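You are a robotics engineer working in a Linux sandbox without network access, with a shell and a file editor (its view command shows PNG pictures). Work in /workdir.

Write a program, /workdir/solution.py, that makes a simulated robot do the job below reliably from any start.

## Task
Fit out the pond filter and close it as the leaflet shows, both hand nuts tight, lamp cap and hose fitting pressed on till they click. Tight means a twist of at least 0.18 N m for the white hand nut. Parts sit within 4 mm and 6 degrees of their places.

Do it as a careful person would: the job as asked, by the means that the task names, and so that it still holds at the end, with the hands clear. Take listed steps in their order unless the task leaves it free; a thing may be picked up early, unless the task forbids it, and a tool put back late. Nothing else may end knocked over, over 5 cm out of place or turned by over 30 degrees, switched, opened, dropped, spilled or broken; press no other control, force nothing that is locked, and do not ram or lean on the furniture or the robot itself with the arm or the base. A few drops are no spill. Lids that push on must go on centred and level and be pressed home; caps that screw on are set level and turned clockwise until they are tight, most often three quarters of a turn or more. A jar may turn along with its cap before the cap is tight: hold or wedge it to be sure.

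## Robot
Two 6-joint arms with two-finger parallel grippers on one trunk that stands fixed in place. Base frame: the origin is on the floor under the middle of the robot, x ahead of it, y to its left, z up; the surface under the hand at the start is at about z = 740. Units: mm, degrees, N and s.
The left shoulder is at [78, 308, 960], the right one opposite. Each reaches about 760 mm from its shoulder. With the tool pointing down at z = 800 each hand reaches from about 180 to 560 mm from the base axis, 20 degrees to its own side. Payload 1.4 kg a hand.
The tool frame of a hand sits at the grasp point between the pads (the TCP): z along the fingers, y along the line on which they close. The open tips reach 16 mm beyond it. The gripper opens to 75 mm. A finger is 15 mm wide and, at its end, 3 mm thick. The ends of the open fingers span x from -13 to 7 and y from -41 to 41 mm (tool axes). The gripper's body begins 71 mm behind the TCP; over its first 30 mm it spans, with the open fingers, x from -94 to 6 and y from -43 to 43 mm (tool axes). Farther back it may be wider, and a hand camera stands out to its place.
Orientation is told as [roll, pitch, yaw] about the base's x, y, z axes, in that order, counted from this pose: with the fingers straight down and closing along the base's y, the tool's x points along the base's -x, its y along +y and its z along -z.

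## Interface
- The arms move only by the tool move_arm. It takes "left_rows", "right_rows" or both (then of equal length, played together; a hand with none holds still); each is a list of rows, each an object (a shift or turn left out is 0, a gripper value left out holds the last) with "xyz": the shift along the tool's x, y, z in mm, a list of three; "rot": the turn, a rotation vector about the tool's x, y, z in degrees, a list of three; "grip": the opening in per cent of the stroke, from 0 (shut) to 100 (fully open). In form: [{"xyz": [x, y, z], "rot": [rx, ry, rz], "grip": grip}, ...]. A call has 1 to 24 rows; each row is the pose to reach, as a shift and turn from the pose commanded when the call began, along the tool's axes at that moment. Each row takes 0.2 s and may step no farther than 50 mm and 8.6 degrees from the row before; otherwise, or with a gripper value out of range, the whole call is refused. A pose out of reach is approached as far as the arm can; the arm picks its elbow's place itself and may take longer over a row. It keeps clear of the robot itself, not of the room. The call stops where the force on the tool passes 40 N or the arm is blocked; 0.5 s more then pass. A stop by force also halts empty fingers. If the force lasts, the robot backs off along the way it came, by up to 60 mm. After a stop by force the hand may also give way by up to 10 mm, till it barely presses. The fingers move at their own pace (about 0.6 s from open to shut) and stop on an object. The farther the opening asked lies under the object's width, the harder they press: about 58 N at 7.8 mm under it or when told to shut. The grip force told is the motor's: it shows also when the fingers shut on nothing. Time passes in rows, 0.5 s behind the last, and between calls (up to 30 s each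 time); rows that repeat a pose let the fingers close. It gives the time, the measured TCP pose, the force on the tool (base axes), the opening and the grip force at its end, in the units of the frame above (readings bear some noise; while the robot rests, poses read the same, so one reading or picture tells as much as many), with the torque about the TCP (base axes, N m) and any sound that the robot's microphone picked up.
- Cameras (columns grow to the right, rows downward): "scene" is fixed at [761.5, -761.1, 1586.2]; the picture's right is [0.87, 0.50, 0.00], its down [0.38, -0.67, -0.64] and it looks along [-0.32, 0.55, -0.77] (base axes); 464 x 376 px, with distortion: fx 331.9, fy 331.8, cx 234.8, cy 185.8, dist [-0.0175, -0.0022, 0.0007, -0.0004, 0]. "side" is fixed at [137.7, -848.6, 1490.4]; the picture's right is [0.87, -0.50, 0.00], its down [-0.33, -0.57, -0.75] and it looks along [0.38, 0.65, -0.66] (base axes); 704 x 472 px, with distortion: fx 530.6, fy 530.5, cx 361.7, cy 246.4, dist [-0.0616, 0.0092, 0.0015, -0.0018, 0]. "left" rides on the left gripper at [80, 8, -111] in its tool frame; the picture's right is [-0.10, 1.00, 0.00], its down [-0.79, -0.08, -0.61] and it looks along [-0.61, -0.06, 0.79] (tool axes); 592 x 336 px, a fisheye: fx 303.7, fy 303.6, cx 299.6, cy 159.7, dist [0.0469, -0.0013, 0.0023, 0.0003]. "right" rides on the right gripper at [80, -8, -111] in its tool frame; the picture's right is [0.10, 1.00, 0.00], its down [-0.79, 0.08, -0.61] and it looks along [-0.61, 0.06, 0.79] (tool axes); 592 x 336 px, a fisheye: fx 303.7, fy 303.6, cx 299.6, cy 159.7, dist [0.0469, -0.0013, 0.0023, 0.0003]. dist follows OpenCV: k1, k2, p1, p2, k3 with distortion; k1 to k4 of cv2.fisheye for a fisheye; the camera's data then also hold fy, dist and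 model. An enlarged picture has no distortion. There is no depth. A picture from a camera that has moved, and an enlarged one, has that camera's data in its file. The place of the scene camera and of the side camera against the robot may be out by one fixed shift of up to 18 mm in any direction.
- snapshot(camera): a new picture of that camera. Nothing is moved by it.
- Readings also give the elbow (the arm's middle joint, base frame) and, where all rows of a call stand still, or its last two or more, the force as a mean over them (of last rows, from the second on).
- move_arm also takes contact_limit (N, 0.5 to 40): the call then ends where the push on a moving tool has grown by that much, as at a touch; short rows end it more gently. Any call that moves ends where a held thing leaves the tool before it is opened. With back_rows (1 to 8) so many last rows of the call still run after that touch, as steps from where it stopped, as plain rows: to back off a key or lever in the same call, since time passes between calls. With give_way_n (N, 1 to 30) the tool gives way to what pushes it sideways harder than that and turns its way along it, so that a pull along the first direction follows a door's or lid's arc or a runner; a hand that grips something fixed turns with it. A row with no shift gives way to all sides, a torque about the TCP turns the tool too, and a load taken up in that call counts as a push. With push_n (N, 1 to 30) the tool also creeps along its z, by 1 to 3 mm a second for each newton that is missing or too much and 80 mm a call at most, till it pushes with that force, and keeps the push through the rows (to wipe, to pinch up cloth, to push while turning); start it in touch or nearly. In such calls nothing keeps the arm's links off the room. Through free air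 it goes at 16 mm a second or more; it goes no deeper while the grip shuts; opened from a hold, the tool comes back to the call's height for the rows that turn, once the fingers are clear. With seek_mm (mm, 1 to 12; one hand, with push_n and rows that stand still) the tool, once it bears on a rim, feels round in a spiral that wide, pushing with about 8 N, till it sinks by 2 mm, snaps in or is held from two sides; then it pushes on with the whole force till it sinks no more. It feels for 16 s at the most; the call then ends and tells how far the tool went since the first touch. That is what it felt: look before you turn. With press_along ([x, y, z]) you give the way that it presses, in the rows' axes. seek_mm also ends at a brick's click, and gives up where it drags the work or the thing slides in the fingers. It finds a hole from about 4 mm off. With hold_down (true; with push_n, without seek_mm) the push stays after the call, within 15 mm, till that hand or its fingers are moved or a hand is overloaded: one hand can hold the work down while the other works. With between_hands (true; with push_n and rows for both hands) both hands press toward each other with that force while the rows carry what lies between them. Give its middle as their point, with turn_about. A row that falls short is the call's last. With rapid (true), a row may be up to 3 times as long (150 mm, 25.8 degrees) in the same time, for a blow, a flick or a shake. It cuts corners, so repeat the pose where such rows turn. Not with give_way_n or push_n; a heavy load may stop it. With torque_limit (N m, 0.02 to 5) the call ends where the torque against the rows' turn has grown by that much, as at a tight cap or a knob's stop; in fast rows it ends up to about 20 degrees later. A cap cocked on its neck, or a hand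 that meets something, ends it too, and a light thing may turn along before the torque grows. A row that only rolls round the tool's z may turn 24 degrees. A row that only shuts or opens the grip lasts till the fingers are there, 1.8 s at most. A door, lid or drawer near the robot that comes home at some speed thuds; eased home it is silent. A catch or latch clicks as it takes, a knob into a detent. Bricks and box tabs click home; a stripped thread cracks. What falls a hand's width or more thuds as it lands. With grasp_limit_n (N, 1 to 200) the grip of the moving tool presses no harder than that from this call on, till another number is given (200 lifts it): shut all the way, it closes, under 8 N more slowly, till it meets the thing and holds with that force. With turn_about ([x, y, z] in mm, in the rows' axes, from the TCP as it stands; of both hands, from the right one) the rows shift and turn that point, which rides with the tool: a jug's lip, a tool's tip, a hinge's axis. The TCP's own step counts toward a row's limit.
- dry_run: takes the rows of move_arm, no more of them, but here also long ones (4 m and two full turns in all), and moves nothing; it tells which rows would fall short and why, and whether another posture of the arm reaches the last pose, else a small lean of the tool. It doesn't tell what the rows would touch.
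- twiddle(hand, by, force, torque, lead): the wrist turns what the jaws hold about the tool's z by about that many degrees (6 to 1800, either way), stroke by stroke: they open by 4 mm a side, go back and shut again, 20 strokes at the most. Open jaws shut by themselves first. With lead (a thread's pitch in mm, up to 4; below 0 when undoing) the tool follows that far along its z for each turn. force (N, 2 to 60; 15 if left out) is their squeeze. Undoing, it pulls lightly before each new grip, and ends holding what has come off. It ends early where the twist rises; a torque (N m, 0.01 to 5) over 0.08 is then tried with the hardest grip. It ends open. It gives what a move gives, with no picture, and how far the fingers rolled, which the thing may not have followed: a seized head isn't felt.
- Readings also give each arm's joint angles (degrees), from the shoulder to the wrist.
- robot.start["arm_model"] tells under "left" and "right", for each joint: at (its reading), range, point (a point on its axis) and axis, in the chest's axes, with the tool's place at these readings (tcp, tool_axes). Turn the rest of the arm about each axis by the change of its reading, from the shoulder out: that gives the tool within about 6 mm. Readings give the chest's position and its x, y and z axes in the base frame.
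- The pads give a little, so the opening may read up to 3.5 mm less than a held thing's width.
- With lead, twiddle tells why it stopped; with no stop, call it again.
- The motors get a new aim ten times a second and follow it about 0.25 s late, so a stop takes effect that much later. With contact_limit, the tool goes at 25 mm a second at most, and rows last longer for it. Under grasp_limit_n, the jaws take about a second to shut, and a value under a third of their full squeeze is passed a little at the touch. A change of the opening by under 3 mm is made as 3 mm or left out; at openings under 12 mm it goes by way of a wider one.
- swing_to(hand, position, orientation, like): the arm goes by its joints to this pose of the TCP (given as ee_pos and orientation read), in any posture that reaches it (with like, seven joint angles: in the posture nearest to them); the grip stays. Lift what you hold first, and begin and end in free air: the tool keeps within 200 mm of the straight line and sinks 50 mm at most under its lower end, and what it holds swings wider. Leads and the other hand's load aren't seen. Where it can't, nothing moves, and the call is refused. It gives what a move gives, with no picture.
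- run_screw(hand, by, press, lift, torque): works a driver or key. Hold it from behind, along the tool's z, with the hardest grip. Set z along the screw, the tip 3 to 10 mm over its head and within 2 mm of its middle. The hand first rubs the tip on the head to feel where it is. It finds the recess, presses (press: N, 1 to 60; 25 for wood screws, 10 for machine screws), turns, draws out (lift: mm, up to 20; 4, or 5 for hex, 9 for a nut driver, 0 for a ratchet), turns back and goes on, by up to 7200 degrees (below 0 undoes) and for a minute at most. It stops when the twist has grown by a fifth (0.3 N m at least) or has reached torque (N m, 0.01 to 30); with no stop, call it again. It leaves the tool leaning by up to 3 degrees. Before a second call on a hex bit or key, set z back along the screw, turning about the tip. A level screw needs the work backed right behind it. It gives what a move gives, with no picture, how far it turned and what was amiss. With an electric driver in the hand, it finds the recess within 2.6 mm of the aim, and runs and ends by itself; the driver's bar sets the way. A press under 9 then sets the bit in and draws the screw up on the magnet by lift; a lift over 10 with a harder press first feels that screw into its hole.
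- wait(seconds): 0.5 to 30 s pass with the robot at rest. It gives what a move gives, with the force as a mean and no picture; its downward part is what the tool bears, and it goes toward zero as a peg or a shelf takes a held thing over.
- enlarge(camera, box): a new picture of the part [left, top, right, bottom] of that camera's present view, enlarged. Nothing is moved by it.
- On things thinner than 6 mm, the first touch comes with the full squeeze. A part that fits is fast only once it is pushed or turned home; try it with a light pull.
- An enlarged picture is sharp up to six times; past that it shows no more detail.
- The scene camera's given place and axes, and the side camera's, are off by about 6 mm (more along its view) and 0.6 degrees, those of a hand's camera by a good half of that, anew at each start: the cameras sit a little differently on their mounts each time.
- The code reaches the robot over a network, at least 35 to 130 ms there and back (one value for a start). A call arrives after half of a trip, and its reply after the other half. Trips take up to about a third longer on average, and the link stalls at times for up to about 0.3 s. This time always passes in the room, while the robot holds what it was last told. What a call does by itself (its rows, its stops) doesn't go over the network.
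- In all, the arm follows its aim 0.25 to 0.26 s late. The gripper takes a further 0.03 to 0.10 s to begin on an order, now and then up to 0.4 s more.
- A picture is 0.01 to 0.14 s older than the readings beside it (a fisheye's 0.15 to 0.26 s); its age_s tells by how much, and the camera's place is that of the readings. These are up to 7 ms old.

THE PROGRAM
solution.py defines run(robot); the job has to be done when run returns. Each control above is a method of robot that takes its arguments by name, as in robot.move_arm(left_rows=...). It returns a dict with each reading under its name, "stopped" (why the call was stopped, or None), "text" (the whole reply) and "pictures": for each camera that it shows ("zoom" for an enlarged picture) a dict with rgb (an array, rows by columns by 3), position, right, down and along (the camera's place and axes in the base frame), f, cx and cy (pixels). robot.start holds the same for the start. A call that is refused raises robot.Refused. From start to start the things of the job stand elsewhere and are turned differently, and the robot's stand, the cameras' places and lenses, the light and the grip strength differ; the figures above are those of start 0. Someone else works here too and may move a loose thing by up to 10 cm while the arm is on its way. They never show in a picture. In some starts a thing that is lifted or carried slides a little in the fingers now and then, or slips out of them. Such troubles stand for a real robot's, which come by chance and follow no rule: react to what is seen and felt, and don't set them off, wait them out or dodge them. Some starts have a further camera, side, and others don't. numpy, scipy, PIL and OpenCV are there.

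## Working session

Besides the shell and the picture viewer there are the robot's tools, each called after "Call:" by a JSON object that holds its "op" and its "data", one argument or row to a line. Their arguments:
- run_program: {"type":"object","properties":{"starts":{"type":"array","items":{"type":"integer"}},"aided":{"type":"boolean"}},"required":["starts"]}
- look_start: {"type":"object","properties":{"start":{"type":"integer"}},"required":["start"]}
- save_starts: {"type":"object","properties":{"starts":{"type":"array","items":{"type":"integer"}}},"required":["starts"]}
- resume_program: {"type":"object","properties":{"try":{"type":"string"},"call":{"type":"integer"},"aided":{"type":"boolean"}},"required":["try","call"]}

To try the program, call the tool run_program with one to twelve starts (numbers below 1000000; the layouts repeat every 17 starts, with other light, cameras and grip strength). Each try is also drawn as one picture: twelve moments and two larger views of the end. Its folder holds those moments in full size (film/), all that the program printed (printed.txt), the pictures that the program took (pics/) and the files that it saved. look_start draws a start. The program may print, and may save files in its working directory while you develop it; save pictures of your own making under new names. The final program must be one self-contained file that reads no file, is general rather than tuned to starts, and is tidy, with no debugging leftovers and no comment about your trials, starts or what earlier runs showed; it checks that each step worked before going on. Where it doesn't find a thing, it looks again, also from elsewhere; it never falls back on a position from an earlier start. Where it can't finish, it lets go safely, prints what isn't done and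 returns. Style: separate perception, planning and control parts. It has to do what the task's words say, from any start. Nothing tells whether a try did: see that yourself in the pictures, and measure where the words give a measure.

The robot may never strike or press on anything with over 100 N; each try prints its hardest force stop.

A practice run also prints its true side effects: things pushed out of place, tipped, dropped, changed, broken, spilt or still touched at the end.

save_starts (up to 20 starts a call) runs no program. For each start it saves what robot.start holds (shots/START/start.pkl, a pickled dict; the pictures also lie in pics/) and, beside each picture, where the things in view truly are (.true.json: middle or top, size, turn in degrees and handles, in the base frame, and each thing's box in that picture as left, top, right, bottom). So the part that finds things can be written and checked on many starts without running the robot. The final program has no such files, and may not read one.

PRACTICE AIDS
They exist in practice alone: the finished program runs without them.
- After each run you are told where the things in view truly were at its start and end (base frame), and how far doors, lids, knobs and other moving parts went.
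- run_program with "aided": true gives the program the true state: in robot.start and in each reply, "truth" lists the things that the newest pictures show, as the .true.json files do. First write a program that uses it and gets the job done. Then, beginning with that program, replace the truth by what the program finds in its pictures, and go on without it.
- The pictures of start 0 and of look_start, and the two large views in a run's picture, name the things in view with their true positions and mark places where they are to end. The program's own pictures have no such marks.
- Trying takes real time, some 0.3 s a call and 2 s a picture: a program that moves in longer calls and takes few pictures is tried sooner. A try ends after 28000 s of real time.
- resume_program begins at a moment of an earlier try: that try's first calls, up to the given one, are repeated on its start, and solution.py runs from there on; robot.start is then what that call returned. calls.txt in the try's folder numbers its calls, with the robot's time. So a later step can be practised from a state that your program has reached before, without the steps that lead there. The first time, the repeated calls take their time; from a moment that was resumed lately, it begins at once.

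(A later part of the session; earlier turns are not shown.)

```bash
cd /workdir; cat src/k_screwing.py src/l_job.py src/e_filter.py
```

```text
class Screwing(Transfer):
    """One hand turns a nut that sits on its stud, stroke by stroke, until it is tight."""

    PITCH, STIFF, TIGHT = 1.25, 0.35, 450.0

    def __init__(self, rig, thing, leg, reach):
        super().__init__(rig, thing, leg)
        self.reach, self.stance = reach, inverse(self.station.frame) @ leg.tool
        self.grip = inverse(thing.frame) @ self.tool(0)
        self.twin, self.gripped_at = np.eye(4), 0.0

    def tool(self, yaw, sink=0.0):
        """The pose in which the hand holds the nut, turned clockwise by yaw from the middle of its swing."""
        return self.station.frame @ upright((0, 0, self.height - sink), -yaw) @ self.stance

    @property
    def yaw(self):
        return -yaw_of(inverse(self.station.frame) @ self.limb.frame @ inverse(self.stance))

    def swing(self, end, speed, sink=0.0, **options):
        yaws = np.linspace(self.yaw, end, int(abs(end - self.yaw) / (5 * DEG)) + 2)[1:]
        tools = np.array([self.tool(yaw, sink) for yaw in yaws])
        self.arm.follow(self.limb.within_limits(self.posture(tools)), speed, free=False, **options)

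    def grip_at(self, yaw):
        """Opens the fingers, swings to yaw and takes the nut anew."""
        thing = self.thing
        self.arm.open(self.opening)
        self.arm.wake()
        self.swing(yaw, 1.0)
        picture = self.shoot(self.limb)
        self.measure_holder(picture, True)
        if not self.world.track(picture, thing, spread((0.1, 0.1, 0.2), (0.1, 0.1, 3)), spread((0.5, 0.5, 2), (1, 1, 12))):
            self.find_again()
        self.centre_on(self.tool(yaw), 4 * DEG)
        self.close(HARDEST_GRIP)
        self.gripped_at = self.yaw

    def count_turn(self):
        turn = self.yaw - self.gripped_at
        self.thing.unknown.value = self.thing.unknown.value @ upright(-Z * self.PITCH * turn / (2 * np.pi), -turn)
        self.gripped_at += turn
        note("turned", turn / DEG, self.height)

    def stroke(self, end):
        """Turns the nut, and tells whether it became stiff on the way."""
        try:
            self.swing(end, 0.6, 1.5, torque_limit=self.STIFF)
        except Trouble as trouble:
            if "torque" not in str(trouble):
                raise
            return True
        finally:
            self.count_turn()
        return False

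    def run(self):
        self.approach(24, self.posture(np.array([self.tool(share * self.reach) for share in (-1, -0.5, 0.5, 1)])))
        turned = 0.0
        while turned < 10 * 2 * np.pi:
            reach = self.reach if self.height > 4.2 else min(self.reach, 30 * DEG)
            turned += 2 * reach
            self.grip_at(-reach)
            if not self.stroke(reach):
                continue
            self.grip_at(-8 * DEG)
            tight = self.arm.twist(self.station.frame[:3, 3], self.TIGHT, 26 * DEG)
            self.count_turn()
            if tight and self.height < 6:
                self.let_go()
                return self.check()
            if tight:
                self.stroke(-self.reach)
        raise Trouble(f"the {self.thing.name} does not get tight")


# ======================================================================================
# Control: the job
# ======================================================================================


class Job:
    def __init__(self, robot):
        self.world = Map(robot.start, job_parts())
        self.rig = Rig(robot, self.world)
        self.things = self.world.things
        self.seats = seats(self.things)
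        self.done = []

    def get_bearings(self):
        for name, place in IN_RACK.items():
            thing = self.things[name]
            leeway = spread(0.7, (0.3, 1.5, 0.3)) if thing.part.symmetry else spread((0.7, 0.7, 0.3), (0.7, 0.7, 0))
            self.world.put(thing, pose(place), leeway, self.things["rack"])
        chart(self.world, self.rig.survey())
        with contextlib.suppress(Trouble):
            self.search_for(self.things.values())
        self.search_for([self.things["tank"]])

    def search_for(self, things):
        """Looks over the table from other places for as long as one of the things is not on the map."""
        for look in [lambda: self.rig.survey(SECOND_SURVEY)] + [
                functools.partial(self.rig.look_round, np.array([470, y, TABLE_Z]), 5) for y in (0, 330, -330)]:
            if not all(thing.known for thing in things):
                note("missing", [thing.name for thing in things if not thing.known])
                chart(self.world, look(), thorough=True)
        for thing in things:
            if not thing.known:
                raise Trouble(f"the {thing.name} can't be found")

    def where(self, thing):
        """The station at which a thing is now."""
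        seat = self.seats[thing.name]
        if thing.holder in self.rig.arms:
            return Station(None, thing.frame)
        return Station(thing.holder, thing.unknown.value, seat.lift if thing.holder is seat.holder else 45.0)

    def find_again(self, thing, stations=()):
        middle = np.r_[thing.frame[:2, 3], TABLE_Z]
        for look in (lambda: self.rig.look_round(middle, 2), lambda: self.rig.look_round(middle, 5), self.rig.survey):
            thing.placed = True
            if review(self.world, look(), thing, middle, stations):
                return
        self.search_for([thing])

    def plan(self, thing, setbacks):
        """The next move of a thing toward its seat. If there seems to be none, it is put down and looked at anew."""
        seat = self.seats[thing.name]
        leg = next_leg(self.world, thing, self.where(thing), seat, setbacks)
        if leg is None:
            if thing.holder in self.rig.arms:
                self.set_down(thing)
            self.find_again(thing, [self.where(thing)] if thing.holder else [])
            leg = next_leg(self.world, thing, self.where(thing), seat, setbacks)
        if leg is None:
            raise Trouble(f"the {thing.name} is out of reach")
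        note("leg", thing.route, leg.style)
        return leg

    def recover(self, transfer, source, trouble):
        """Gets the hand free after a setback, and finds out where things are now."""
        thing = transfer.thing
        transfer.back_out(source)
        if isinstance(trouble, Moved) and trouble.thing is not thing:
            self.find_again(trouble.thing)
        if isinstance(trouble, Unseen) and thing.holder is transfer.limb and not transfer.find_in_hand():
            self.set_down(thing)
        if thing.holder is not transfer.limb:
            self.find_again(thing, [station for station in (source, transfer.station) if station.holder])

    def fit(self, name):
        thing, seat = self.things[name], self.seats[name]
        self.search_for([thing])
        source, setbacks = self.where(thing), 0
        for _ in range(16):
            transfer = Transfer(self.rig, thing, self.plan(thing, setbacks))
            try:
                if thing.holder is not transfer.limb:
                    source = self.where(thing)
                    transfer.take(source.lift)
                transfer.bring()
                transfer.put_down()
                transfer.let_go()
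                transfer.check()
                if transfer.station is seat:
                    return
            except Trouble as trouble:
                note("trouble", trouble)
                setbacks += 1
                self.recover(transfer, source, trouble)
        raise Trouble(f"the {name} could not be fitted")

    def tighten(self, name):
        nut, seat = self.things[name], self.seats[name]
        station = Station(seat.holder, shifted(seat.local, (LID_TOP - THREAD_TOP) * Z), 24, seat.gates)
        for _ in range(4):
            leg, reach = screwing_leg(self.world, nut, station)
            if leg is None:
                raise Trouble(f"the {name} is out of reach")
            note("leg", leg.limb.name, reach / DEG, np.arccos(-leg.tool[2, 2]) / DEG)
            screwing = Screwing(self.rig, nut, leg, reach)
            try:
                return screwing.run()
            except Trouble as trouble:
                note("trouble", trouble)
                screwing.back_out(seat)
        raise Trouble(f"the {name} could not be tightened")

    def set_down(self, thing):
        """Leaves a thing that is still in a hand on the table, turned about as it is now."""
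        limb, rests = thing.holder, thing.shape.rests
        for number in sorted(thing.part.rest_numbers, key=lambda k: -rests[k][2, :3] @ thing.frame[2, :3]):
            for station in free_spots(self.world, thing, [number]):
                transfer = Transfer(self.rig, thing, Leg(limb, grasp_on(thing), limb.frame, station))
                with contextlib.suppress(Trouble):
                    transfer.bring()
                    transfer.lower_to(-3)
                    return transfer.let_go()
        self.world.hand_over(thing, None, spread(5, 5))
        self.rig.arms[limb].open(thing.width + 2 * GAP)

    def withdraw(self):
        """Empties the hands and takes them away from the work."""
        for thing in self.things.values():
            if thing.holder in self.rig.arms:
                with contextlib.suppress(Trouble):
                    self.set_down(thing)
        for limb in 2 * list(self.rig.arms):
            with contextlib.suppress(Trouble):
                self.rig.park(limb)

    def work(self):
        if not self.things["tank"].known:
            self.get_bearings()
        for name in self.seats:
            if name not in self.done:
                note("begin", self, name)
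                self.fit(name)
                if "nut" in name:
                    self.tighten(name)
                self.done.append(name)

    def run(self):
        try:
            self.work()
            print("The filter is fitted out and closed.")
        except (Trouble, self.rig.robot.Refused) as trouble:
            print(f"Stopped: {trouble}. Not done: {', '.join(name for name in self.seats if name not in self.done)}.")
        finally:
            self.withdraw()


def run(robot):
    Job(robot).run()

# ======================================================================================
# Perception: the filter
# ======================================================================================

STATE_SIZE = 330


class Estimate:
    """A frame, and the step that it takes for each change of the filter's state."""

    def __init__(self, frame, slopes=None):
        self.frame = frame
        self.slopes = np.zeros((6, STATE_SIZE)) if slopes is None else slopes

    def __matmul__(self, other):
        return Estimate(self.frame @ other.frame, adjoint(inverse(other.frame)) @ self.slopes + other.slopes)

    def inverse(self):
        return Estimate(inverse(self.frame), -adjoint(self.frame) @ self.slopes)


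class Unknown:
    """A frame or a vector that the filter estimates."""

    def __init__(self, value, span):
        self.value, self.span = value, span

    def estimate(self):
        result = Estimate(self.value)
        result.slopes[:, self.span] = np.eye(6)
        return result

    def correct(self, change):
        own = change[self.span]
        self.value = nudged(self.value, own) if self.value.ndim == 2 else self.value + own


class Filter:
    """An extended Kalman filter over poses and calibration."""

    def __init__(self):
        self.covariance = np.zeros((STATE_SIZE, STATE_SIZE))
        self.unknowns = []

    def add(self, value, covariance):
        first = self.unknowns[-1].span.stop if self.unknowns else 0
        self.unknowns.append(Unknown(value, slice(first, first + len(covariance))))
        self.loosen(self.unknowns[-1].span, covariance)
        return self.unknowns[-1]

    def doubt(self, estimate):
        return estimate.slopes @ self.covariance @ estimate.slopes.T

    def loosen(self, span, covariance):
        self.covariance[span, span] += covariance

    def fade(self, span, share):
        self.covariance[span] *= share
        self.covariance[:, span] *= share

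    def assign(self, unknown, estimate):
        shared, own = estimate.slopes @ self.covariance, self.doubt(estimate)
        self.covariance[unknown.span], self.covariance[:, unknown.span] = shared, shared.T
        self.covariance[unknown.span, unknown.span] = own
        unknown.value = estimate.frame

    def update(self, estimate, information, gradient, noise):
        """Takes in a fit of the estimate that was made with its doubt and this noise as the prior."""
        shared = estimate.slopes @ self.covariance
        weight = np.linalg.solve(np.eye(6) + information @ (shared @ estimate.slopes.T + noise), information)
        self.covariance -= shared.T @ (weight + weight.T) @ shared / 2
        for unknown in self.unknowns:
            unknown.correct(gradient @ shared)


class Limb:
    """Where an arm truly is: its readings, corrected for each joint's offset, sag, play and drift."""

    DRIFT = 0.2 * DEG
    SAG = np.array([0, -0.4, 0, -1, -2, 0]) * DEG

    def __init__(self, name, start, kalman):
        self.name, self.filter = name, kalman
        self.chain = Chain(start["arm_model"][name], np.round(start["chest position"]))
        self.angles, self.play = None, np.zeros(6)
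        deviations = np.r_[[2.0] * 6, (0, 0.5, 0.5, 0.8, 1, 1), [0.1] * 6, [self.DRIFT / DEG] * 6] * DEG
        self.errors = kalman.add(np.r_[np.zeros(6), self.SAG, np.zeros(12)], np.diag(deviations ** 2))
        self.read(start)
        told = inverse(self.chain.tool(self.angles)) @ Picture(start["pictures"][name]).told
        self.mount = kalman.add(told, spread(3, 0.3))

    def read(self, reply):
        turn = Rotation.from_euler("xyz", reply[self.name + "_orientation"], degrees=True).as_matrix()
        told = pose(reply[self.name + "_ee_pos"], turn @ FINGERS_DOWN)
        self.readings, self.opening = list(reply[self.name + "_joint angles"]), reply[self.name + "_gripper_width"]
        self.move_to(self.chain.read(self.readings, told))

    def move_to(self, angles):
        if self.angles is not None:
            travel = angles - self.angles
            self.play = np.clip(self.play + travel / (0.15 * DEG), -1, 1)
            self.shake(np.exp(-(np.linalg.norm(travel) / (40 * DEG)) ** 0.6))
        self.angles = angles

    def shake(self, kept=0.3):
        """Forgets some of the drift, as after a move or a push."""
        drift = slice(self.errors.span.stop - 6, self.errors.span.stop)
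        self.errors.value[-6:] *= kept
        self.filter.fade(drift, kept)
        self.filter.loosen(drift, np.eye(6) * self.DRIFT ** 2 * (1 - kept ** 2))

    def error_terms(self, angles):
        load = self.chain.levers(angles, HAND_WEIGHT_AT) / 300
        return np.hstack([np.eye(6), np.diag(load), np.diag(self.play), np.eye(6)])

    def true_angles(self, readings=None):
        readings = self.angles if readings is None else readings
        return readings + self.error_terms(readings) @ self.errors.value

    def readings_for(self, angles):
        guess = angles - self.errors.value[:6]
        return angles - self.error_terms(guess) @ self.errors.value

    def room(self, postures):
        return self.chain.room(postures - self.errors.value[:6])

    def within_limits(self, postures):
        offset = self.true_angles() - self.angles
        offset[2] = 0
        return np.clip(postures, self.chain.limits[:, 0] + offset, self.chain.limits[:, 1] + offset)

    def estimate(self):
        angles = self.true_angles()
        result = Estimate(self.chain.tool(angles))
        result.slopes[:, self.errors.span] = self.chain.jacobian(angles) @ self.error_terms(self.angles)
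        return result

    @property
    def frame(self):
        return self.chain.tool(self.true_angles())

    def bodies(self, posture=None):
        frames = self.chain.frames(self.true_angles() if posture is None else posture)
        return [(hand_shape(round(self.opening * 2) / 2), frames[6])] + [(LINK_SHAPES[k], frames[k]) for k in LINK_SHAPES]
```

```bash
cd /workdir; cat tools/hooks.py tools/lg.sh tools/sum.sh exp/t22.py exp/t30.py exp/t31.py exp/t35.py exp/t36.py; ls runs/032_start42 | head -40
```

```text
# ---- development only
import pickle, time, sys, os, json, traceback
np.set_printoptions(precision=1, suppress=True, linewidth=200)
DEV = dict(calls=0, time=0.0, out=None, job=None, pic=0)
class Recorder:
    def __init__(self, robot):
        self._robot = robot; self.start = robot.start; self.Refused = robot.Refused
        self.file = open('replies.pkl', 'wb'); pickle.dump(('start', {}, robot.start), self.file)
    def __getattr__(self, name):
        def call(**k):
            r = getattr(self._robot, name)(**k); DEV['calls'] += 1; DEV['time'] = r.get('time_s', DEV['time'])
            slim = dict(r); slim['pictures'] = {n: {a: b for a, b in p.items() if a != 'rgb'} for n, p in r['pictures'].items() if n == 'zoom'}
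            pickle.dump((name, k, slim), self.file); self.file.flush()
            extra = [l for l in r['text'].split('\n') if name != 'enlarge' and not l.startswith(('left', 'right', 'time_s', 'chest'))]
            if r['stopped'] or extra: say('  reply', r['stopped'], extra)
            return r
        return call
def say(*a):
    if DEV['out'] is None: DEV['out'] = open('log.txt', 'w')
    print('%4d %5.0f' % (DEV['calls'], DEV['time']), *[round(float(x), 2) if isinstance(x, (float, np.floating)) else x for x in a], file=DEV['out'], flush=True)
def dump(job):
    W = job.world; nm = lambda h: None if h is None else h.name
    return dict(cov=W.filter.covariance.copy(), values=[u.value.copy() for u in W.filter.unknowns], done=list(job.done), calls=DEV['calls'],
        things={n: (nm(t.holder), t.placed) for n, t in W.things.items()}, start=DEV['start'],
        limbs={n: (l.angles, l.play, l.opening) for n, l in W.limbs.items()},
        arms={l.name: ((a.drag.values.copy(), a.drag.covariance.copy()), a.command, a.command_is_exact) for l, a in job.rig.arms.items()})
def restore(job, s):
    W = job.world; W.filter.covariance = s['cov']; job.done = s['done']
    for u, v in zip(W.filter.unknowns, s['values']): u.value = v
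    for n, (h, p) in s['things'].items(): W.things[n].holder = W.limbs.get(h) or W.things.get(h); W.things[n].placed = p
    for n, l in W.limbs.items():
        l.angles, l.play, l.opening = s['limbs'][n]; a = job.rig.arms[l]; (a.drag.values, a.drag.covariance), a.command, a.command_is_exact = s['arms'][n]
def encode(x):
    if isinstance(x, Limb): return ('@limb', x.name)
    if isinstance(x, Thing): return ('@thing', x.name)
    if isinstance(x, Shape): return None
    if isinstance(x, Map): return ('@map',)
    if isinstance(x, Picture): return ('@picture', x.number)
    if isinstance(x, dict): return {k: encode(v) for k, v in x.items() if k not in ('rgb', 'pictures', 'text')}
    if isinstance(x, (tuple, list)): return type(x)(encode(v) for v in x)
    return x
def recorded(cls, method):
    original = getattr(cls, method)
    def wrapper(*a, **k):
        if DEV.get('events') and not DEV.get('depth'):
            pickle.dump((DEV['calls'], method, encode(a), encode(k)), DEV['events']); DEV['events'].flush()
        DEV['depth'] = DEV.get('depth', 0) + 1
        try: result = original(*a, **k)
        finally: DEV['depth'] -= 1
        if method == 'picture':
            result.number = DEV['calls']; os.makedirs('ov', exist_ok=True); cv2.imwrite('ov/%04d.jpg' % result.number, np.clip(result.rgb[::-1, ::-1, ::-1], 0, 255).astype(np.uint8))
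        return result
    setattr(cls, method, wrapper)
for _m in ('picture', 'track', 'observe', 'observe_fingers', 'clamp', 'hand_over', 'put'): recorded(Map, _m)
for _m in ('read', 'move_to', 'shake'): recorded(Limb, _m)
def note(kind, *a):
    if kind == 'track':
        p, thing, f, f.merit, which = a
        if not hasattr(p, 'drawn'): p.drawn = np.clip(p.rgb[:, :, ::-1], 0, 255).astype(np.uint8).copy()
        if hasattr(f, 'outline'):
            for u, t in zip(f.outline.pixels(inverse(p.frame) @ f.frame), f.trust):
                cv2.circle(p.drawn, tuple(np.round(u * 8).astype(int)), 8, (0, 255, 0) if t > .5 else (0, 0, 255), -1, cv2.LINE_AA, 3)
        os.makedirs('ov', exist_ok=True); cv2.imwrite('ov/%04d.jpg' % p.number, p.drawn[::-1, ::-1], [cv2.IMWRITE_JPEG_QUALITY, 90])
        s = step_between(thing.frame, f.frame)
        say('   track', p.limb.name[0], thing.name, 'sup %.2f mer %.2f n %d' % (f.support, f.merit, f.count), 'WIDE' * which, s[:3], s[3:] / DEG)
    elif kind in ('inspect', 'left'):
        t = a[0]; e = t.thing.estimate()
        if t.station.holder: e = t.station.holder.estimate().inverse() @ e
        fr = inverse(t.station.local) @ e.frame @ inverse(t.twin); s = step_between(np.eye(4), fr); sd = np.sqrt(np.diag(t.world.filter.doubt(e)))
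        say('  ' + kind, t.thing.name, s[:3], s[3:] / DEG, 'sd', sd[:3], sd[3:] / DEG, 'grip', step_between(inverse(t.thing.unknown.value), t.grip) / np.r_[1, 1, 1, DEG, DEG, DEG] if kind == 'inspect' else '')
    elif kind == 'begin':
        job, name = a; say('== BEGIN', name, 'cpu %.0f' % time.process_time())
        pickle.dump(dump(job), open('state_%d.pkl' % DEV['calls'], 'wb'))
        if not DEV.get('events'): DEV['events'] = open('events.pkl', 'wb'); pickle.dump(dump(job), DEV['events'])
        if name == DEV.get('until'): raise SystemExit
    else: say(' ', kind, *a)
def run(robot):
    config = json.load(open('/workdir/dev.json')); DEV['until'] = config.get('until')
    state = pickle.load(open(config['state'][os.getcwd().split('start')[-1]], 'rb')) if 'arm_model' not in robot.start or robot.start['time_s'] > 0 else None
    first = robot.start; robot = Recorder(robot)
    if state: robot.start = state['start']; DEV['calls'] = state['calls']
    DEV['start'] = robot.start
    job = DEV['job'] = Job(robot)
    if state:
        restore(job, state)
        for l in job.world.limbs.values(): l.readings = list(first[l.name + '_joint angles']) if l.name + '_joint angles' in first else l.readings
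    if state and 'nut 1' not in job.done and state['calls'] in (597, 626):
        for n in ('nut 1', 'nut 2'): job.world.filter.loosen(job.things[n].unknown.span, spread(0, (0, 0, 12)))
    try:
        if 'script' in config: globals().update(job=job, robot=robot); exec(open(config['script']).read(), globals())
        else: job.run()
    except SystemExit: pass
    except Exception: say(traceback.format_exc()); print(traceback.format_exc()[-300:])
    pickle.dump(dump(job), open('state_%d.pkl' % DEV['calls'], 'wb'))
    print('done', len(job.done), 'calls', DEV['calls'], 'cpu %.0f' % time.process_time())
#!/bin/bash
# lg.sh run from to : compact log
awk -v a=${2:-0} -v b=${3:-99999} '$1+0>=a && $1+0<=b && $1 ~ /^[0-9]+$/' /workdir/runs/$1/log.txt | awk '{ if ($3=="settle") {n++; last=$0; next} if (n) {sub(/settle/,"settle x" n,last); print last; n=0} print }' | sed -e 's/np.float64//g; s/array//g; s/  */ /g' | cut -c1-${4:-170}
#!/bin/bash
cd /workdir; for r in runs/$1*; do echo "## $r $(grep -c . $r/log.txt) $(tail -2 $r/printed.txt | tr '\n' ' ' | cut -c1-150)"; awk '/BEGIN/{b=$5" "$6} /trouble|missing|review|reply s|Error/{print $1, "[" b "]", substr($0,14,'${2:-130}')}' $r/log.txt | grep -v "torque grew" | head -${3:-12}; done
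import sys; sys.path[:0]=['/workdir/tools']
from replay import *
def load(path):
    s=pickle.load(open(path,'rb')); W=Map(s['start'],job_parts()); W.filter.covariance=s['cov']
    for u,v in zip(W.filter.unknowns,s['values']): u.value=v
    for n,(h,p) in s['things'].items(): W.things[n].holder=W.limbs.get(h) or W.things.get(h); W.things[n].placed=p
    for n,l in W.limbs.items(): l.angles,l.play,l.opening=s['limbs'][n]
    return W
if __name__=='__main__':
  for f in sys.argv[1:]:
    W=load('/workdir/runs/'+f); T=W.things['tank'].frame; print(f,T[:3,3],T[2,:2]/DEG)
    for n,t in W.things.items():
        if t.holder is W.things['tank']: print('  ',n,t.unknown.value[:3,3].round(1),end='')
    print()
import sys; sys.path[:0]=['/workdir/exp']
from t22 import *
import time
np.set_printoptions(precision=1,suppress=True,linewidth=200)
ang=lambda g:round(np.degrees(np.arctan2(g.tool[0,2],-g.tool[2,2])))
W=load('/workdir/runs/'+sys.argv[1]); name=sys.argv[2]; T=W.things; th=T[name]; S=seats(T); G=grasps_of(th.part)
for n,t in T.items():
    if t.placed and not t.holder: print(n,t.frame[:3,3].round(),round(yaw_of(t.frame)/DEG),end='; ')
print(); print(th.frame.round(2))
src=Station(None,th.frame)
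for l in W.limbs.values():
  for nm,st in (('src',src),('seat',S[name])):
    a=Access(W,l,th,st,G,STYLES[0]); r0=np.isfinite(a.reach(0)).sum(); n0=np.isfinite(a.all_costs).sum(); pre=a.costs.copy(); a.check()
    print(l.name,nm,'reach0',r0,'pre',n0,'post',np.isfinite(a.all_costs).sum(),' '.join('%d/%d:%.0f'%(g.width,ang(g),c) for g,c in zip(G,a.costs) if np.isfinite(c))[:600])
    if nm=='src' and not np.isfinite(a.costs).any(): print('    pre',' '.join('%d/%d:%.0f'%(g.width,ang(g),c) for g,c in zip(G,pre) if np.isfinite(c))[:600])
t0=time.time(); leg=next_leg(W,th,src,S[name]); print(leg and th.route, leg and leg.style, time.time()-t0)
import sys; sys.path[:0]=['/workdir/exp']
from t22 import *
np.set_printoptions(precision=1,suppress=True,linewidth=200)
ang=lambda g:round(np.degrees(np.arctan2(g.tool[0,2],-g.tool[2,2])))
W=load('/workdir/runs/'+sys.argv[1]); name=sys.argv[2]; T=W.things; th=T[name]; S=seats(T); G=grasps_of(th.part)
st=S[name] if sys.argv[3]=='seat' else Station(None,th.frame)
for n,t in T.items():
    if t.holder is T['tank']: print('  ',n,t.unknown.value[:3,3].round(1),end='')
print()
for l in W.limbs.values():
    a=Access(W,l,th,st,G,STYLES[0])
    idx=list(zip(*np.nonzero(np.isfinite(a.all_costs)))); idx.sort(key=lambda ij:a.all_costs[ij])
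    for i,j in idx[:int(sys.argv[4])]:
        t=a.tools[i,j]; q=l.chain.solve(t); sp=Space(W,l,G[i].width+10,[th],False,True)
        names=['trunk']+[n for n,x in T.items() if x.known and x is not th]; bodies=sp.bodies; res=[]
        for nm,b in zip(names,bodies):
            sp.bodies=[b]; c=sp.clearance(l.chain.solve(a.lifted(t,np.linspace(0,st.lift,5))))
            if c.min()<8: res.append((nm,c.round(1).tolist()))
        print(l.name,G[i].width,ang(G[i]),'lean',round(np.degrees(np.arccos(-t[2,2]))),'head',round(np.degrees(np.arctan2(t[1,0],t[0,0])))-180,np.degrees(q).round(),round(a.all_costs[i,j],1),res)
import sys; sys.path[:0]=['/workdir/tools','/workdir/exp']
from t22 import *
run,a,b=sys.argv[1],int(sys.argv[2]),int(sys.argv[3]); R=loadall(f'runs/{run}/replies.pkl'); side=sys.argv[4]
np.set_printoptions(precision=1,suppress=True,linewidth=220)
fs=sorted(glob.glob(f'runs/{run}/state_*.pkl'),key=lambda f:int(f.split('_')[-1][:-4])); f=[f for f in fs if int(f.split('_')[-1][:-4])<=a][-1]
s=pickle.load(open(f,'rb')); W=load(f); l=W.limbs[side]; cmd=l.chain.tool(s['arms'][side][1])
for n in range(s['calls']+1,b):
    name,k,r=R[n]
    if name=='enlarge': continue
    rows=k.get(side+'_rows'); l.read(r)
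    if name=='swing_to' and k['hand']==side: cmd=pose(k['position'],Rotation.from_euler('xyz',k['orientation'],degrees=True).as_matrix()@FINGERS_DOWN)
    if rows:
        P=[nudged(cmd,np.r_[x['xyz'],np.array(x['rot'])*DEG]) for x in rows]; cmd=P[-1]
        if n>=a and len(sys.argv)>5:
            for p in P: print('      ',l.chain.solve(p)/DEG,p[:3,3])
    if n>=a and (rows or name=='swing_to'): print(n,name[:5],len(rows or []),'cmd',l.chain.solve(cmd)/DEG,'is',l.angles/DEG,'dp',(l.chain.tool(l.angles)-cmd)[:3,3],'F',r.get(side+'_mean force',r[side+'_wrist_force']),r[side+'_wrist_torque'],r['time_s'],'STOP'*bool(r['stopped']))
    if r['stopped']: cmd=l.chain.tool(l.angles)
import sys; sys.path[:0]=['/workdir/tools','/workdir/exp']
from t22 import *
np.set_printoptions(precision=1,suppress=True,linewidth=220)
rows_out=[]
for d in sorted(sum([glob.glob(f'runs/{r}_start*') for r in sys.argv[1:]],[])):
    R=loadall(d+'/replies.pkl'); W=Map(R[0][2],job_parts())
    cmd={n:l.chain.tool(l.angles) for n,l in W.limbs.items()}
    for n in range(1,len(R)):
        name,k,r=R[n]
        if name=='enlarge': continue
        for side,l in W.limbs.items():
            rows=k.get(side+'_rows')
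            if not rows and k.get('hand')!=side: continue
            l.read(r)
            if name=='swing_to': cmd[side]=pose(k['position'],Rotation.from_euler('xyz',k['orientation'],degrees=True).as_matrix()@FINGERS_DOWN)
            else: x=rows[-1]; cmd[side]=nudged(cmd[side],np.r_[x['xyz'],np.array(x['rot'])*DEG])
            if r['stopped']: cmd[side]=l.chain.tool(l.angles); continue
            q=l.chain.solve(cmd[side])/DEG
            rows_out.append((d[5:],n,side,q,l.angles/DEG,r[side+'_wrist_force'],r[side+'_wrist_torque']))
pickle.dump(rows_out,open('/tmp/joints.pkl','wb'))
last=None
for d,n,side,q,a,F,T in rows_out:
    if abs(q-a).max()>3.2:
        if last and last[0]==d and n-last[1]<12: last=(d,n); continue
        last=(d,n); print(d,n,side[0],q,a-q,F,T)
calls.txt
events.pkl
film
film.png
log.txt
ov
pics
printed.txt
replies.pkl
solution.py
state_108.pkl
state_167.pkl
state_208.pkl
state_24.pkl
state_244.pkl
state_286.pkl
state_328.pkl
state_368.pkl
state_405.pkl
state_438.pkl
state_479.pkl
state_572.pkl
state_64.pkl
state_713.pkl
```

```bash
cd /workdir; cat src/f_map.py src/g_search.py src/c_robot.py
```

```text
# ======================================================================================
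# Perception: the map
# ======================================================================================

MODEL_NOISE = spread(0.15, 0.05)


class Thing:
    """One thing of the job. Its pose is kept relative to its holder: a limb, a thing or none."""

    def __init__(self, name, part, kalman):
        self.name, self.part, self.shape = name, part, part.shape
        self.unknown = kalman.add(np.eye(4), np.zeros((6, 6)))
        self.holder, self.placed, self.width, self.seen_at = None, False, 0.0, -np.inf

    @property
    def known(self):
        return self.placed and (self.holder.known if isinstance(self.holder, Thing) else True)

    def rides_on(self, other):
        return self.holder is other or (isinstance(self.holder, Thing) and self.holder.rides_on(other))

    def estimate(self):
        return self.holder.estimate() @ self.unknown.estimate() if self.holder else self.unknown.estimate()

    @property
    def frame(self):
        return self.holder.frame @ self.unknown.value if self.holder else self.unknown.value


def in_fingers(thing, lengths, angles):
    """Covariance of a held thing, from standard deviations at the pads, along the tool's axes."""
    to_thing = adjoint(inverse(thing.unknown.value) @ pose(PAD_MIDDLE))
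    return to_thing @ spread(lengths, angles) @ to_thing.T


def merit_of(picture, shape, fit, others):
    """The support of a fit's edges, less if the colours between them are wrong."""
    return fit.support * min(1, agreement(picture, shape, fit.frame, others)[0] / 0.6)


class Map:
    """All that is known about the things, the arms and the latest pictures."""

    def __init__(self, start, parts):
        self.filter = Filter()
        self.limbs = {name: Limb(name, start, self.filter) for name in ("left", "right")}
        self.things = {name: Thing(name, part, self.filter) for name, part in parts.items()}
        self.cameras = collections.deque(self.filter.add(np.eye(4), np.zeros((6, 6))) for _ in range(14))
        self.picture_count = 0

    def other(self, limb):
        return next(other for other in self.limbs.values() if other is not limb)

    def picture(self, limb, data):
        """Takes in a picture that the limb has just taken. It can be used until fourteen more have come."""
        picture = Picture(data)
        self.cameras.rotate()
        self.picture_count += 1
        picture.camera, picture.limb = self.cameras[0], limb
        self.filter.assign(picture.camera, limb.estimate() @ limb.mount.estimate())
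        picture.hand = limb.bodies()[0][0]
        picture.robot = [(TRUNK, np.eye(4))] + self.other(limb).bodies()
        picture.balance(self.bodies(picture))
        return picture

    def bodies(self, picture, without=None, riders=True):
        result = [(thing.shape, thing.frame) for thing in self.things.values()
                  if thing.known and thing is not without and (riders or not thing.rides_on(without))]
        if not self.things["table"].known:
            result.append((BARE_TABLE, np.eye(4)))
        result.append((picture.hand, picture.frame @ inverse(picture.limb.mount.value)))
        return result + picture.robot

    def whole(self, thing):
        """The shape of a thing together with all that rides on it."""
        shape = thing.shape
        for rider in self.things.values():
            if rider.placed and rider.rides_on(thing):
                shape = shape.joined(rider.shape, inverse(thing.frame) @ rider.frame)
        return shape

    def put(self, thing, frame, covariance, holder=None):
        self.filter.assign(thing.unknown, Estimate(frame))
        self.filter.loosen(thing.unknown.span, covariance)
        thing.holder, thing.placed = holder, True

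    def hand_over(self, thing, holder, covariance):
        estimate = holder.estimate().inverse() @ thing.estimate() if holder else thing.estimate()
        self.filter.assign(thing.unknown, estimate)
        self.filter.loosen(thing.unknown.span, covariance)
        thing.holder = holder

    def clamp(self, thing, limb, tool):
        """Gives a thing to a hand whose fingers have shut on it: they centre it and square it up."""
        free = np.array([1, 0, 1, 0, 1, 0])
        held = limb.estimate().inverse() @ thing.estimate() @ Estimate(tool)
        held = Estimate(nudged(np.eye(4), step_between(np.eye(4), held.frame) * free), held.slopes * free[:, None])
        self.filter.assign(thing.unknown, held @ Estimate(inverse(tool)))
        thing.holder = limb
        self.filter.loosen(thing.unknown.span, in_fingers(thing, (0.8, 0.4, 0.8), (0.7, 1.0, 0.7)))

    def take_in(self, thing, estimate, fit):
        thing.seen_at = self.picture_count
        self.filter.update(estimate, fit.information, fit.gradient, MODEL_NOISE)

    def pin(self, estimate, frame, covariance):
        """Takes in that an estimate lies near a frame, as a touch tells."""
        gradient = np.linalg.solve(self.filter.doubt(estimate) + covariance, step_between(estimate.frame, frame))
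        self.filter.update(estimate, np.linalg.inv(covariance), gradient, np.zeros((6, 6)))

    def observe(self, picture, thing, shape=None, least=0.55):
        """Fits a thing in a picture and, if the edges bear the fit out, corrects the map by it."""
        estimate = picture.camera.estimate().inverse() @ thing.estimate()
        others = self.bodies(picture, thing, riders=shape is None or shape is thing.shape)
        fit = Fit(picture, shape or thing.shape, thing.frame, self.filter.doubt(estimate) + MODEL_NOISE, others)
        if fit.support > least:
            self.take_in(thing, estimate, fit)
        return fit

    def track(self, picture, thing, usual, unusual, alert=0.85, least=0.55):
        """Observes a thing that has moved by the usual covariance or, if that fits badly, by the unusual one.

        Tells whether it was found; None if too little of it shows.
        """
        estimate = picture.camera.estimate().inverse() @ thing.estimate()
        others, prior = self.bodies(picture, thing), self.filter.doubt(estimate) + MODEL_NOISE
        if agreement(picture, thing.shape, thing.frame, others)[1] < 500:
            return None

        def attempt(moved):
            fit = Fit(picture, thing.shape, thing.frame, prior + moved, others)
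            return merit_of(picture, thing.shape, fit, others), fit, moved

        best = attempt(usual)
        if best[1].count == 0:
            return None
        if best[0] < alert and unusual is not None:
            other = attempt(unusual)
            best = other if other[0] > max(best[0] + 0.06 + 12 / (other[1].count + 1), 0.65) else best
        merit, fit, moved = best
        note("track", picture, thing, fit, merit, moved is unusual)
        if merit > least:
            self.filter.loosen(thing.unknown.span, moved)
            self.take_in(thing, estimate, fit)
        return bool(merit > least)

    def relocate(self, picture, thing, guesses, covariance):
        """Moves a thing on the map to the guess that a picture bears out best. Tells whether one is borne out."""
        others = self.bodies(picture, thing)
        fits = [Fit(picture, thing.shape, guess, covariance + MODEL_NOISE, others) for guess in guesses]
        merits = [merit_of(picture, thing.shape, fit, others) * min(1, fit.count / 60) for fit in fits]
        note("relocate", np.round(merits, 2), step_between(thing.frame, fits[np.argmax(merits)].frame))
        if max(merits) < 0.58:
            return False
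        thing.unknown.value = thing.unknown.value @ inverse(thing.frame) @ fits[np.argmax(merits)].frame
        return bool(self.track(picture, thing, covariance, None))

    def observe_in(self, pictures, thing, shape=None):
        """Observes a thing in several pictures, beginning with the one that shows most of it."""
        areas = [agreement(picture, thing.shape, thing.frame, self.bodies(picture, thing))[1] for picture in pictures]
        return [self.observe(pictures[k], thing, shape) for k in np.argsort(areas)[::-1][:6] if areas[k] > 150]

    def observe_fingers(self, picture):
        """Finds out how the camera sits on its hand."""
        estimate = picture.limb.mount.estimate().inverse()
        fit = Fit(picture, picture.hand, picture.frame @ estimate.frame, self.filter.doubt(estimate) + MODEL_NOISE, [])
        if fit.support > 0.85:
            self.filter.update(estimate, fit.information / 4, fit.gradient, MODEL_NOISE)
        return fit.support > 0.85



# ======================================================================================
# Perception: searching for things
# ======================================================================================

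CELL = np.array([6.0, 6.0, 9.0])
LEVELS = 13


def resting(frame, shift, yaw, lean=0.2):
    """Covariance of a thing that rests on something level, in the thing's own axes."""
    turn = np.kron(np.eye(2), frame[:3, :3])
    return turn.T @ spread((shift, shift, 0.3), (lean, lean, yaw)) @ turn


def agreement(picture, shape, frame, others):
    """How well the colours fit where the picture should show the shape, and how many pixels that is."""
    corners = apply(inverse(picture.frame) @ frame, shape.corners)
    pixels = picture.pixels(corners)
    low, high = np.clip(pixels.min(0), 0, picture.size - 1), np.clip(pixels.max(0), 0, picture.size - 1)
    if (high - low).min() < 4 or corners[:, 2].max() < 30:
        return 0.0, 0.0
    pixels = low + picture.grid(20) / picture.size * (high - low)
    _, material, _, owner = picture.cast([(shape, frame)] + others, pixels)
    own = (owner == 0) & (material != ANY)
    if own.sum() < 6:
        return 0.0, 0.0
    fits = likeness(picture.sample(picture.rgb, pixels[None, own])[0], material[own])
    shares = np.bincount(material[own])[material[own]] ** -0.5
    return float(np.average(np.minimum(fits / 0.6, 1), weights=shares)), own.mean() * (high - low).prod()


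def judge(world, pictures, thing, frame, most=3):
    """The merit of a guess at a resting thing's pose, once it is fitted in the pictures that show most of it."""
    shape = world.whole(thing)
    others = {picture: world.bodies(picture, thing, riders=False) for picture in pictures}
    areas = {picture: agreement(picture, shape, frame, others[picture])[1] for picture in pictures}
    best = [picture for picture in sorted(areas, key=areas.get, reverse=True)[:most] if areas[picture] > 150]
    merits, own = [], resting(frame, 4 + shape.radius / 25, 7 * thing.part.has_heading(frame)) + MODEL_NOISE
    for picture in best:
        camera = world.filter.doubt(picture.camera.estimate().inverse() @ Estimate(frame))
        fit = Fit(picture, shape, frame, own + camera, others[picture])
        merits.append(fit.support * agreement(picture, shape, fit.frame, others[picture])[0])
    return np.average(merits, weights=[areas[picture] ** 0.5 for picture in best]) if best else 0.0


@functools.lru_cache(maxsize=32)
def template(shape, rest_number):
    """Points with materials and weights: for the resting shape's inside and, below zero, for the air round it."""
    rng, rest = np.random.default_rng(0), shape.rests[rest_number]
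    corners = apply(rest, shape.corners)
    points = rng.uniform(corners.min(0) - (18, 18, 0), corners.max(0) + (18, 18, 0), (30000, 3))
    points = points[points[:, 2] < LEVELS * CELL[2]]
    local, materials = apply(inverse(rest), points), np.full(len(points), ANY)
    for solid in shape.solids:
        materials[solid.distance(local) < 0] = MATERIAL_INDEX[solid.material]
    gaps = Solid(corners, "any").distance(points)
    air = np.flatnonzero((gaps > 7) & (gaps < 18))
    rows = []
    for material in set(materials) - {ANY}:
        own = np.flatnonzero(materials == material)
        own = own[:int(60 * (len(own) / (materials != ANY).sum()) ** 0.5)]
        if len(own) > 3:
            nearest = np.linalg.norm(points[air[:1500], None] - points[own], axis=2).argmin(0)
            rows += [(points[own], material, 1.0), (points[air[nearest]], material, -0.7)]
    total = sum(len(some) for some, _, weight in rows if weight > 0)
    return [(some, material, weight / total) for some, material, weight in rows]


class Sight:
    """A coarse copy of a picture, with what the map expects in it and where a grid's points fall."""

    COUNT = 197

    def __init__(self, picture, points, bodies):
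        self.picture, self.pixels = picture, picture.grid(self.COUNT)
        self.colours = cv2.resize(picture.rgb, (self.COUNT,) * 2, interpolation=cv2.INTER_AREA).reshape(-1, 3)
        self.depth, self.novelty = np.full(len(self.pixels), np.inf), np.full(len(self.pixels), 0.5)
        local = apply(inverse(picture.frame), points).astype(np.float32)
        pixels = picture.pixels(local)
        cells = np.clip(pixels / picture.size * self.COUNT, 0, self.COUNT - 1).astype(np.int32)
        self.index = cells[:, 1] * self.COUNT + cells[:, 0]
        self.distance = np.where(picture.shows(pixels) & (local[:, 2] > 30), np.linalg.norm(local, axis=1), 1e9)
        self.expect(bodies)

    def expect(self, bodies):
        depth, material, _, _ = self.picture.cast(bodies, self.pixels)
        nearer = depth < self.depth
        self.depth[nearer] = depth[nearer]
        self.novelty[nearer] = np.where(material[nearer] == ANY, 0.5,
                                        1 - 0.8 * likeness(self.colours[nearer], material[nearer]))
        self.weight = ((self.distance < np.minimum(self.depth[self.index] + 4, 1e4)) * 400 / self.distance).astype("f4")

    def evidence(self, material):
        return (likeness(self.colours, material) * self.novelty).astype("f4")[self.index] * self.weight


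class Search:
    """Looks in some pictures for things that rest on the table, between two of its corners."""

    def __init__(self, world, pictures, low=(90, -760), high=(900, 760), floor=TABLE_Z):
        self.world, self.pictures = world, pictures
        self.origin = np.r_[low, floor]
        self.counts = np.r_[np.subtract(high, low) / CELL[:2] + 1, LEVELS].astype(int)
        points = self.origin + (np.indices(self.counts).reshape(3, -1).T + (0, 0, 0.5)) * CELL
        self.sights = [Sight(picture, points, world.bodies(picture)) for picture in pictures]

    def volume(self, material):
        total = sum(sight.evidence(material) for sight in self.sights)
        return ((total + 0.03) / (sum(sight.weight for sight in self.sights) + 0.3)).reshape(self.counts)

    def proposals(self, part, shape, rest_numbers, count=4):
        """The likeliest poses, the best first."""
        margin = int(2 * shape.radius / CELL[0]) + 5
        volumes, found = {}, []
        for number in rest_numbers:
            rest = shape.rests[number]
            yaws = part.distinct_yaws(rest)
            scores = np.zeros((len(yaws), *self.counts[:2]), "f4")
            for points, material, weight in template(shape, number):
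                if material not in volumes:
                    volumes[material] = np.pad(self.volume(material).transpose(2, 0, 1),
                                               ((0, 0), (margin, margin), (margin, margin)))
                for score, turn in zip(scores, turns(Z, yaws)):
                    for i, j, k in np.floor(points @ turn.T / CELL + (margin + 0.5, margin + 0.5, 0)).astype(int):
                        score += weight * volumes[material][k, i:i + self.counts[0], j:j + self.counts[1]]
            for _ in range(count):
                which, i, j = np.unravel_index(scores.argmax(), scores.shape)
                found.append((scores[which, i, j], upright(self.origin + CELL * (i, j, 0), yaws[which]) @ rest))
                alike = abs(wrapped(yaws - yaws[which])) < 50 * DEG
                scores[alike, max(i - 4, 0):i + 5, max(j - 4, 0):j + 5] = -1
        found.sort(key=lambda entry: -entry[0])
        return [frame for score, frame in found if score > max(0.06, 0.6 * found[0][0])][:2 * count]

    def best(self, thing, rest_numbers=(0,)):
        """The merit and the pose of the proposal that fits best."""
        shape = self.world.whole(thing)
        judged = [(judge(self.world, self.pictures, thing, frame), frame)
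                  for frame in self.proposals(thing.part, shape, rest_numbers)]
        thing.merits = [round(entry[0], 2) for entry in judged]
        return max(judged, key=lambda entry: entry[0], default=(0, None))

    def enter(self, thing, frame):
        shape = self.world.whole(thing)
        self.world.put(thing, frame, resting(frame, 7 + shape.radius / 25, 8 * thing.part.has_heading(frame)))
        self.world.observe_in(self.pictures, thing, shape)
        for sight in self.sights:
            sight.expect([(shape, thing.frame)])

    def find(self, thing, rest_numbers=(0,), least=0.5):
        """Puts a thing that isn't on the map where it fits best, if it fits well enough anywhere."""
        merit, frame = self.best(thing, rest_numbers)
        if merit > least:
            self.enter(thing, frame)
        return merit > least

    def find_table(self):
        """Finds the table by its far and its right edge, where the wood ends. Tells whether its edges agree."""
        wood = sum(likeness(sight.colours, MATERIAL_INDEX["wood"])[sight.index] * sight.weight
                   for sight in self.sights).reshape(self.counts)[..., 0]
        seen = sum(sight.weight for sight in self.sights).reshape(self.counts)[..., 0]
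        table, step = self.world.things["table"], np.r_[[1.0] * 6, [-1.0] * 6]
        edges = []
        for axis, sign in ((0, -1), (1, 1)):
            profile = wood.sum(1 - axis) / (seen.sum(1 - axis) + 1)
            rise = sign * np.convolve(profile, step, "valid")
            half = slice(len(rise) * 2 // 3, None) if sign < 0 else slice(0, len(rise) // 4)
            edges.append(self.origin[axis] + CELL[axis] * (np.arange(len(rise))[half][rise[half].argmax()] + 5.5))
        frame = upright((edges[0] - TABLE_SIZE[0] / 2, edges[1] + TABLE_SIZE[1] / 2, TABLE_Z))
        self.world.put(table, frame, spread((10, 10, 0.1), (0.02, 0.02, 1.5)))
        fits = self.world.observe_in(self.pictures, table)
        return bool(fits) and np.median([fit.support for fit in fits]) > 0.5


def turn_if_reversed(world, pictures, thing):
    """Turns a thing end for end on the map if the pictures bear that out better."""
    merits = np.zeros(2)
    for picture in pictures:
        others = world.bodies(picture, thing)
        for k, frame in enumerate((thing.frame, thing.frame @ upright((0, 0, 0), np.pi))):
            colours, area = agreement(picture, thing.shape, frame, others)
            if area > 1000:
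                merits[k] += colours * Fit(picture, thing.shape, frame, spread(1, 0.3), others).support * area ** 0.5
    thing.flip = (merits / merits.max()).round(2)
    if merits[1] > merits[0]:
        world.filter.assign(thing.unknown, thing.unknown.estimate() @ Estimate(upright((0, 0, 0), np.pi)))


def find_tank(world, pictures):
    """Looks for the tank in single pictures, as the arms may not be calibrated yet, and tries it in all."""
    tank, found = world.things["tank"], []
    greens = [likeness(picture.rgb[::8, ::8], MATERIAL_INDEX["tank"]).mean() for picture in pictures]
    for k in np.argsort(greens)[::-1][:5]:
        search = Search(world, [pictures[k]])
        merit, frame = search.best(tank)
        if merit > 0.55:
            found.append((min(merit, judge(world, pictures, tank, frame, 5) + 0.1), search, frame))
        if found and found[-1][0] > 0.85:
            break
    merit, search, frame = max(found, key=lambda entry: entry[0], default=(0, None, None))
    if merit > 0.62:
        search.enter(tank, frame)
        for limb in sorted(world.limbs.values(), key=lambda limb: limb is not search.pictures[0].limb):
            world.observe_in([picture for picture in pictures if picture.limb is limb], tank, world.whole(tank))
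        turn_if_reversed(world, pictures, tank)
    return tank.known


def review(world, pictures, lost, middle, stations=()):
    """Finds a lost thing near a place or at one of the stations, and whatever else has been moved there."""
    lost.placed, moved = False, []
    for thing in world.things.values():
        if thing.known and not thing.holder and thing.name != "table":
            sight = max(agreement(picture, thing.shape, thing.frame, world.bodies(picture, thing))[1] for picture in pictures)
            if sight > 12 * thing.shape.radius + 200 and judge(world, pictures, thing, thing.frame) < 0.42:
                moved.append(thing)
    for thing in moved:
        thing.placed = False
    search = Search(world, pictures, middle[:2] - 260, middle[:2] + 260)
    for thing in moved:
        if not search.find(thing, thing.part.rest_numbers, 0.55):
            thing.placed = True
    options = [(judge(world, pictures, lost, station.frame) + 0.05, station.holder, station.frame) for station in stations]
    merit, frame = search.best(lost, lost.part.rest_numbers)
    merit, holder, frame = max(options + [(merit, None, frame)], key=lambda option: option[0])
    note("review", [thing.name for thing in moved], [round(option[0], 2) for option in options], lost.merits, frame)
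    if merit > 0.52:
        search.enter(lost, frame)
        world.hand_over(lost, holder, spread(0.3, 0.3))
    if world.things["tank"] in moved + [lost] and world.things["tank"].placed:
        turn_if_reversed(world, pictures, world.things["tank"])
    return lost.placed


def chart(world, pictures, thorough=False):
    """Looks in the pictures for all that isn't on the map yet; if thorough, also for what has fallen over."""
    things = world.things
    if not (pictures and (things["tank"].known or find_tank(world, pictures))):
        return
    search = Search(world, pictures, high=(980, 760))
    for thing in things.values():
        if not thing.placed and thing is not things["table"]:
            search.find(thing, thing.part.rest_numbers if thorough or thing.name == "hose fitting" else (0,))
    if not things["table"].known:
        things["table"].placed = search.find_table() or thorough

# The finger's profile in the tool's axes: z, thickness, and x of its slanted edge.
FINGER = ((16, 2, -5), (13, 2.5, -8), (0, 4.5, -19), (-16, 8.2, -34), (-34, 16, -46), (-50, 22.7, -75), (-62, 24, -94))
FINGER_BACK = 7.0
STROKE, HARDEST_GRIP = 75.0, 200
HAND_WEIGHT_AT = (-40, 0, -130)
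PAD_MIDDLE, FINGERTIP = np.array([-2.0, 0.0, 6.0]), np.array([0.0, 0.0, 16.0])


@functools.lru_cache(maxsize=64)
def hand_shape(opening):
    solids = [Box((-94, 9), both(42), (-95, -62), "hand", sharp=False),
              Round(29, (-200, -95), "hand", at(-44), sharp=False),
              Box((-15, 68), both(9), (-128, -118), "hand", sharp=False),
              Box((68, 102), both(22), (-138, -100), "hand", sharp=False)]
    for side in (-1, 1):
        rings = []
        for z, thickness, front in FINGER:
            back, inner = min(FINGER_BACK, 21.6 - z), side * (opening / 2 + 0.1)
            rings.append(np.array([(back, inner, z), (back, inner + side * thickness, z),
                                   (front, inner + side * thickness, z), (front, inner + side * 1.2 * (z < 0), z)]))
        for lower, upper in zip(rings, rings[1:]):
            lines = [(lower[1], upper[1]), (lower[3], upper[3])] if upper[0, 2] > -60 else []
            tip = [(lower[0], lower[1]), (lower[0], lower[3])] if lower is rings[0] else []
            solids.append(Solid(np.vstack([lower, upper]), "hand", lines + tip))
        solids.append(Box((-94, 9), (side * opening / 2, side * (opening / 2 + 25)), (-74, -60), "hand", sharp=False))
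    return Shape(solids)


@functools.lru_cache(maxsize=64)
def hand_balls(opening):
    """Rows of a centre and a radius, in the tool's axes, that together fill the hand."""
    balls = [(x, y, -80, 16) for x in (-80, -56, -32, -6) for y in (-28, 0, 28)]
    balls += [(-44, 0, z, 31) for z in (-108, -135)] + [(-80, 0, -102, 18)]
    balls += [(87, y, -120, 17) for y in both(7)] + [(x, 0, -122, 11) for x in (0, 20, 40, 60)]
    levels, thicknesses, fronts = np.array(FINGER[::-1], float).T
    for z, count in ((14.5, 3), (9, 4), (2, 5), (-6, 5), (-16, 5), (-27, 4), (-40, 4), (-59, 5)):
        radius = np.interp(z, levels, thicknesses) / 2 + 0.3
        for x in np.linspace(np.interp(z, levels, fronts) + radius, FINGER_BACK - radius + 0.5, count):
            balls += [(x, y, z, radius) for y in both(opening / 2 + radius)]
    return np.array(balls, float)


def rod(start, end, radius, material):
    way = np.subtract(end, start)
    across = unit(np.cross(way, Y))
    frame = pose(start, np.column_stack([across, np.cross(unit(way), across), unit(way)]))
    return Round(radius, (0, np.linalg.norm(way)), material, frame, sharp=False)


# By the number of the joint that carries them: the arm's links as seen, and balls that fill them.
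LINK_SHAPES = {1: Shape([rod((0, 0, -30), (0, 0, 300), 38, "any")]),
               2: Shape([rod((-20, 0, 55), (275, 0, 60), 36, "any")]),
               3: Shape([rod((-10, 0, 0), (60, 0, 0), 34, "hand"), rod((74, 0, -30), (74, 0, 98), 34, "hand")])}
LINK_BALLS = {1: np.array([(0, 0, z, 48) for z in (140, 200, 264)], float),
              2: np.array([(x, 0, 60, 42) for x in (20, 65, 110, 155, 200, 245)], float),
              3: np.array([(74, 0, 0, 42), (74, 0, 68, 45)], float)}
TRUNK = Shape([Box((-100, 162), both(420), (793, 857), "hand", sharp=False),
               Round(45, (857, 1700), "hand", sharp=False)]
              + [Round(55, (857, 965), "hand", at(60, y), sharp=False) for y in both(300)])
```

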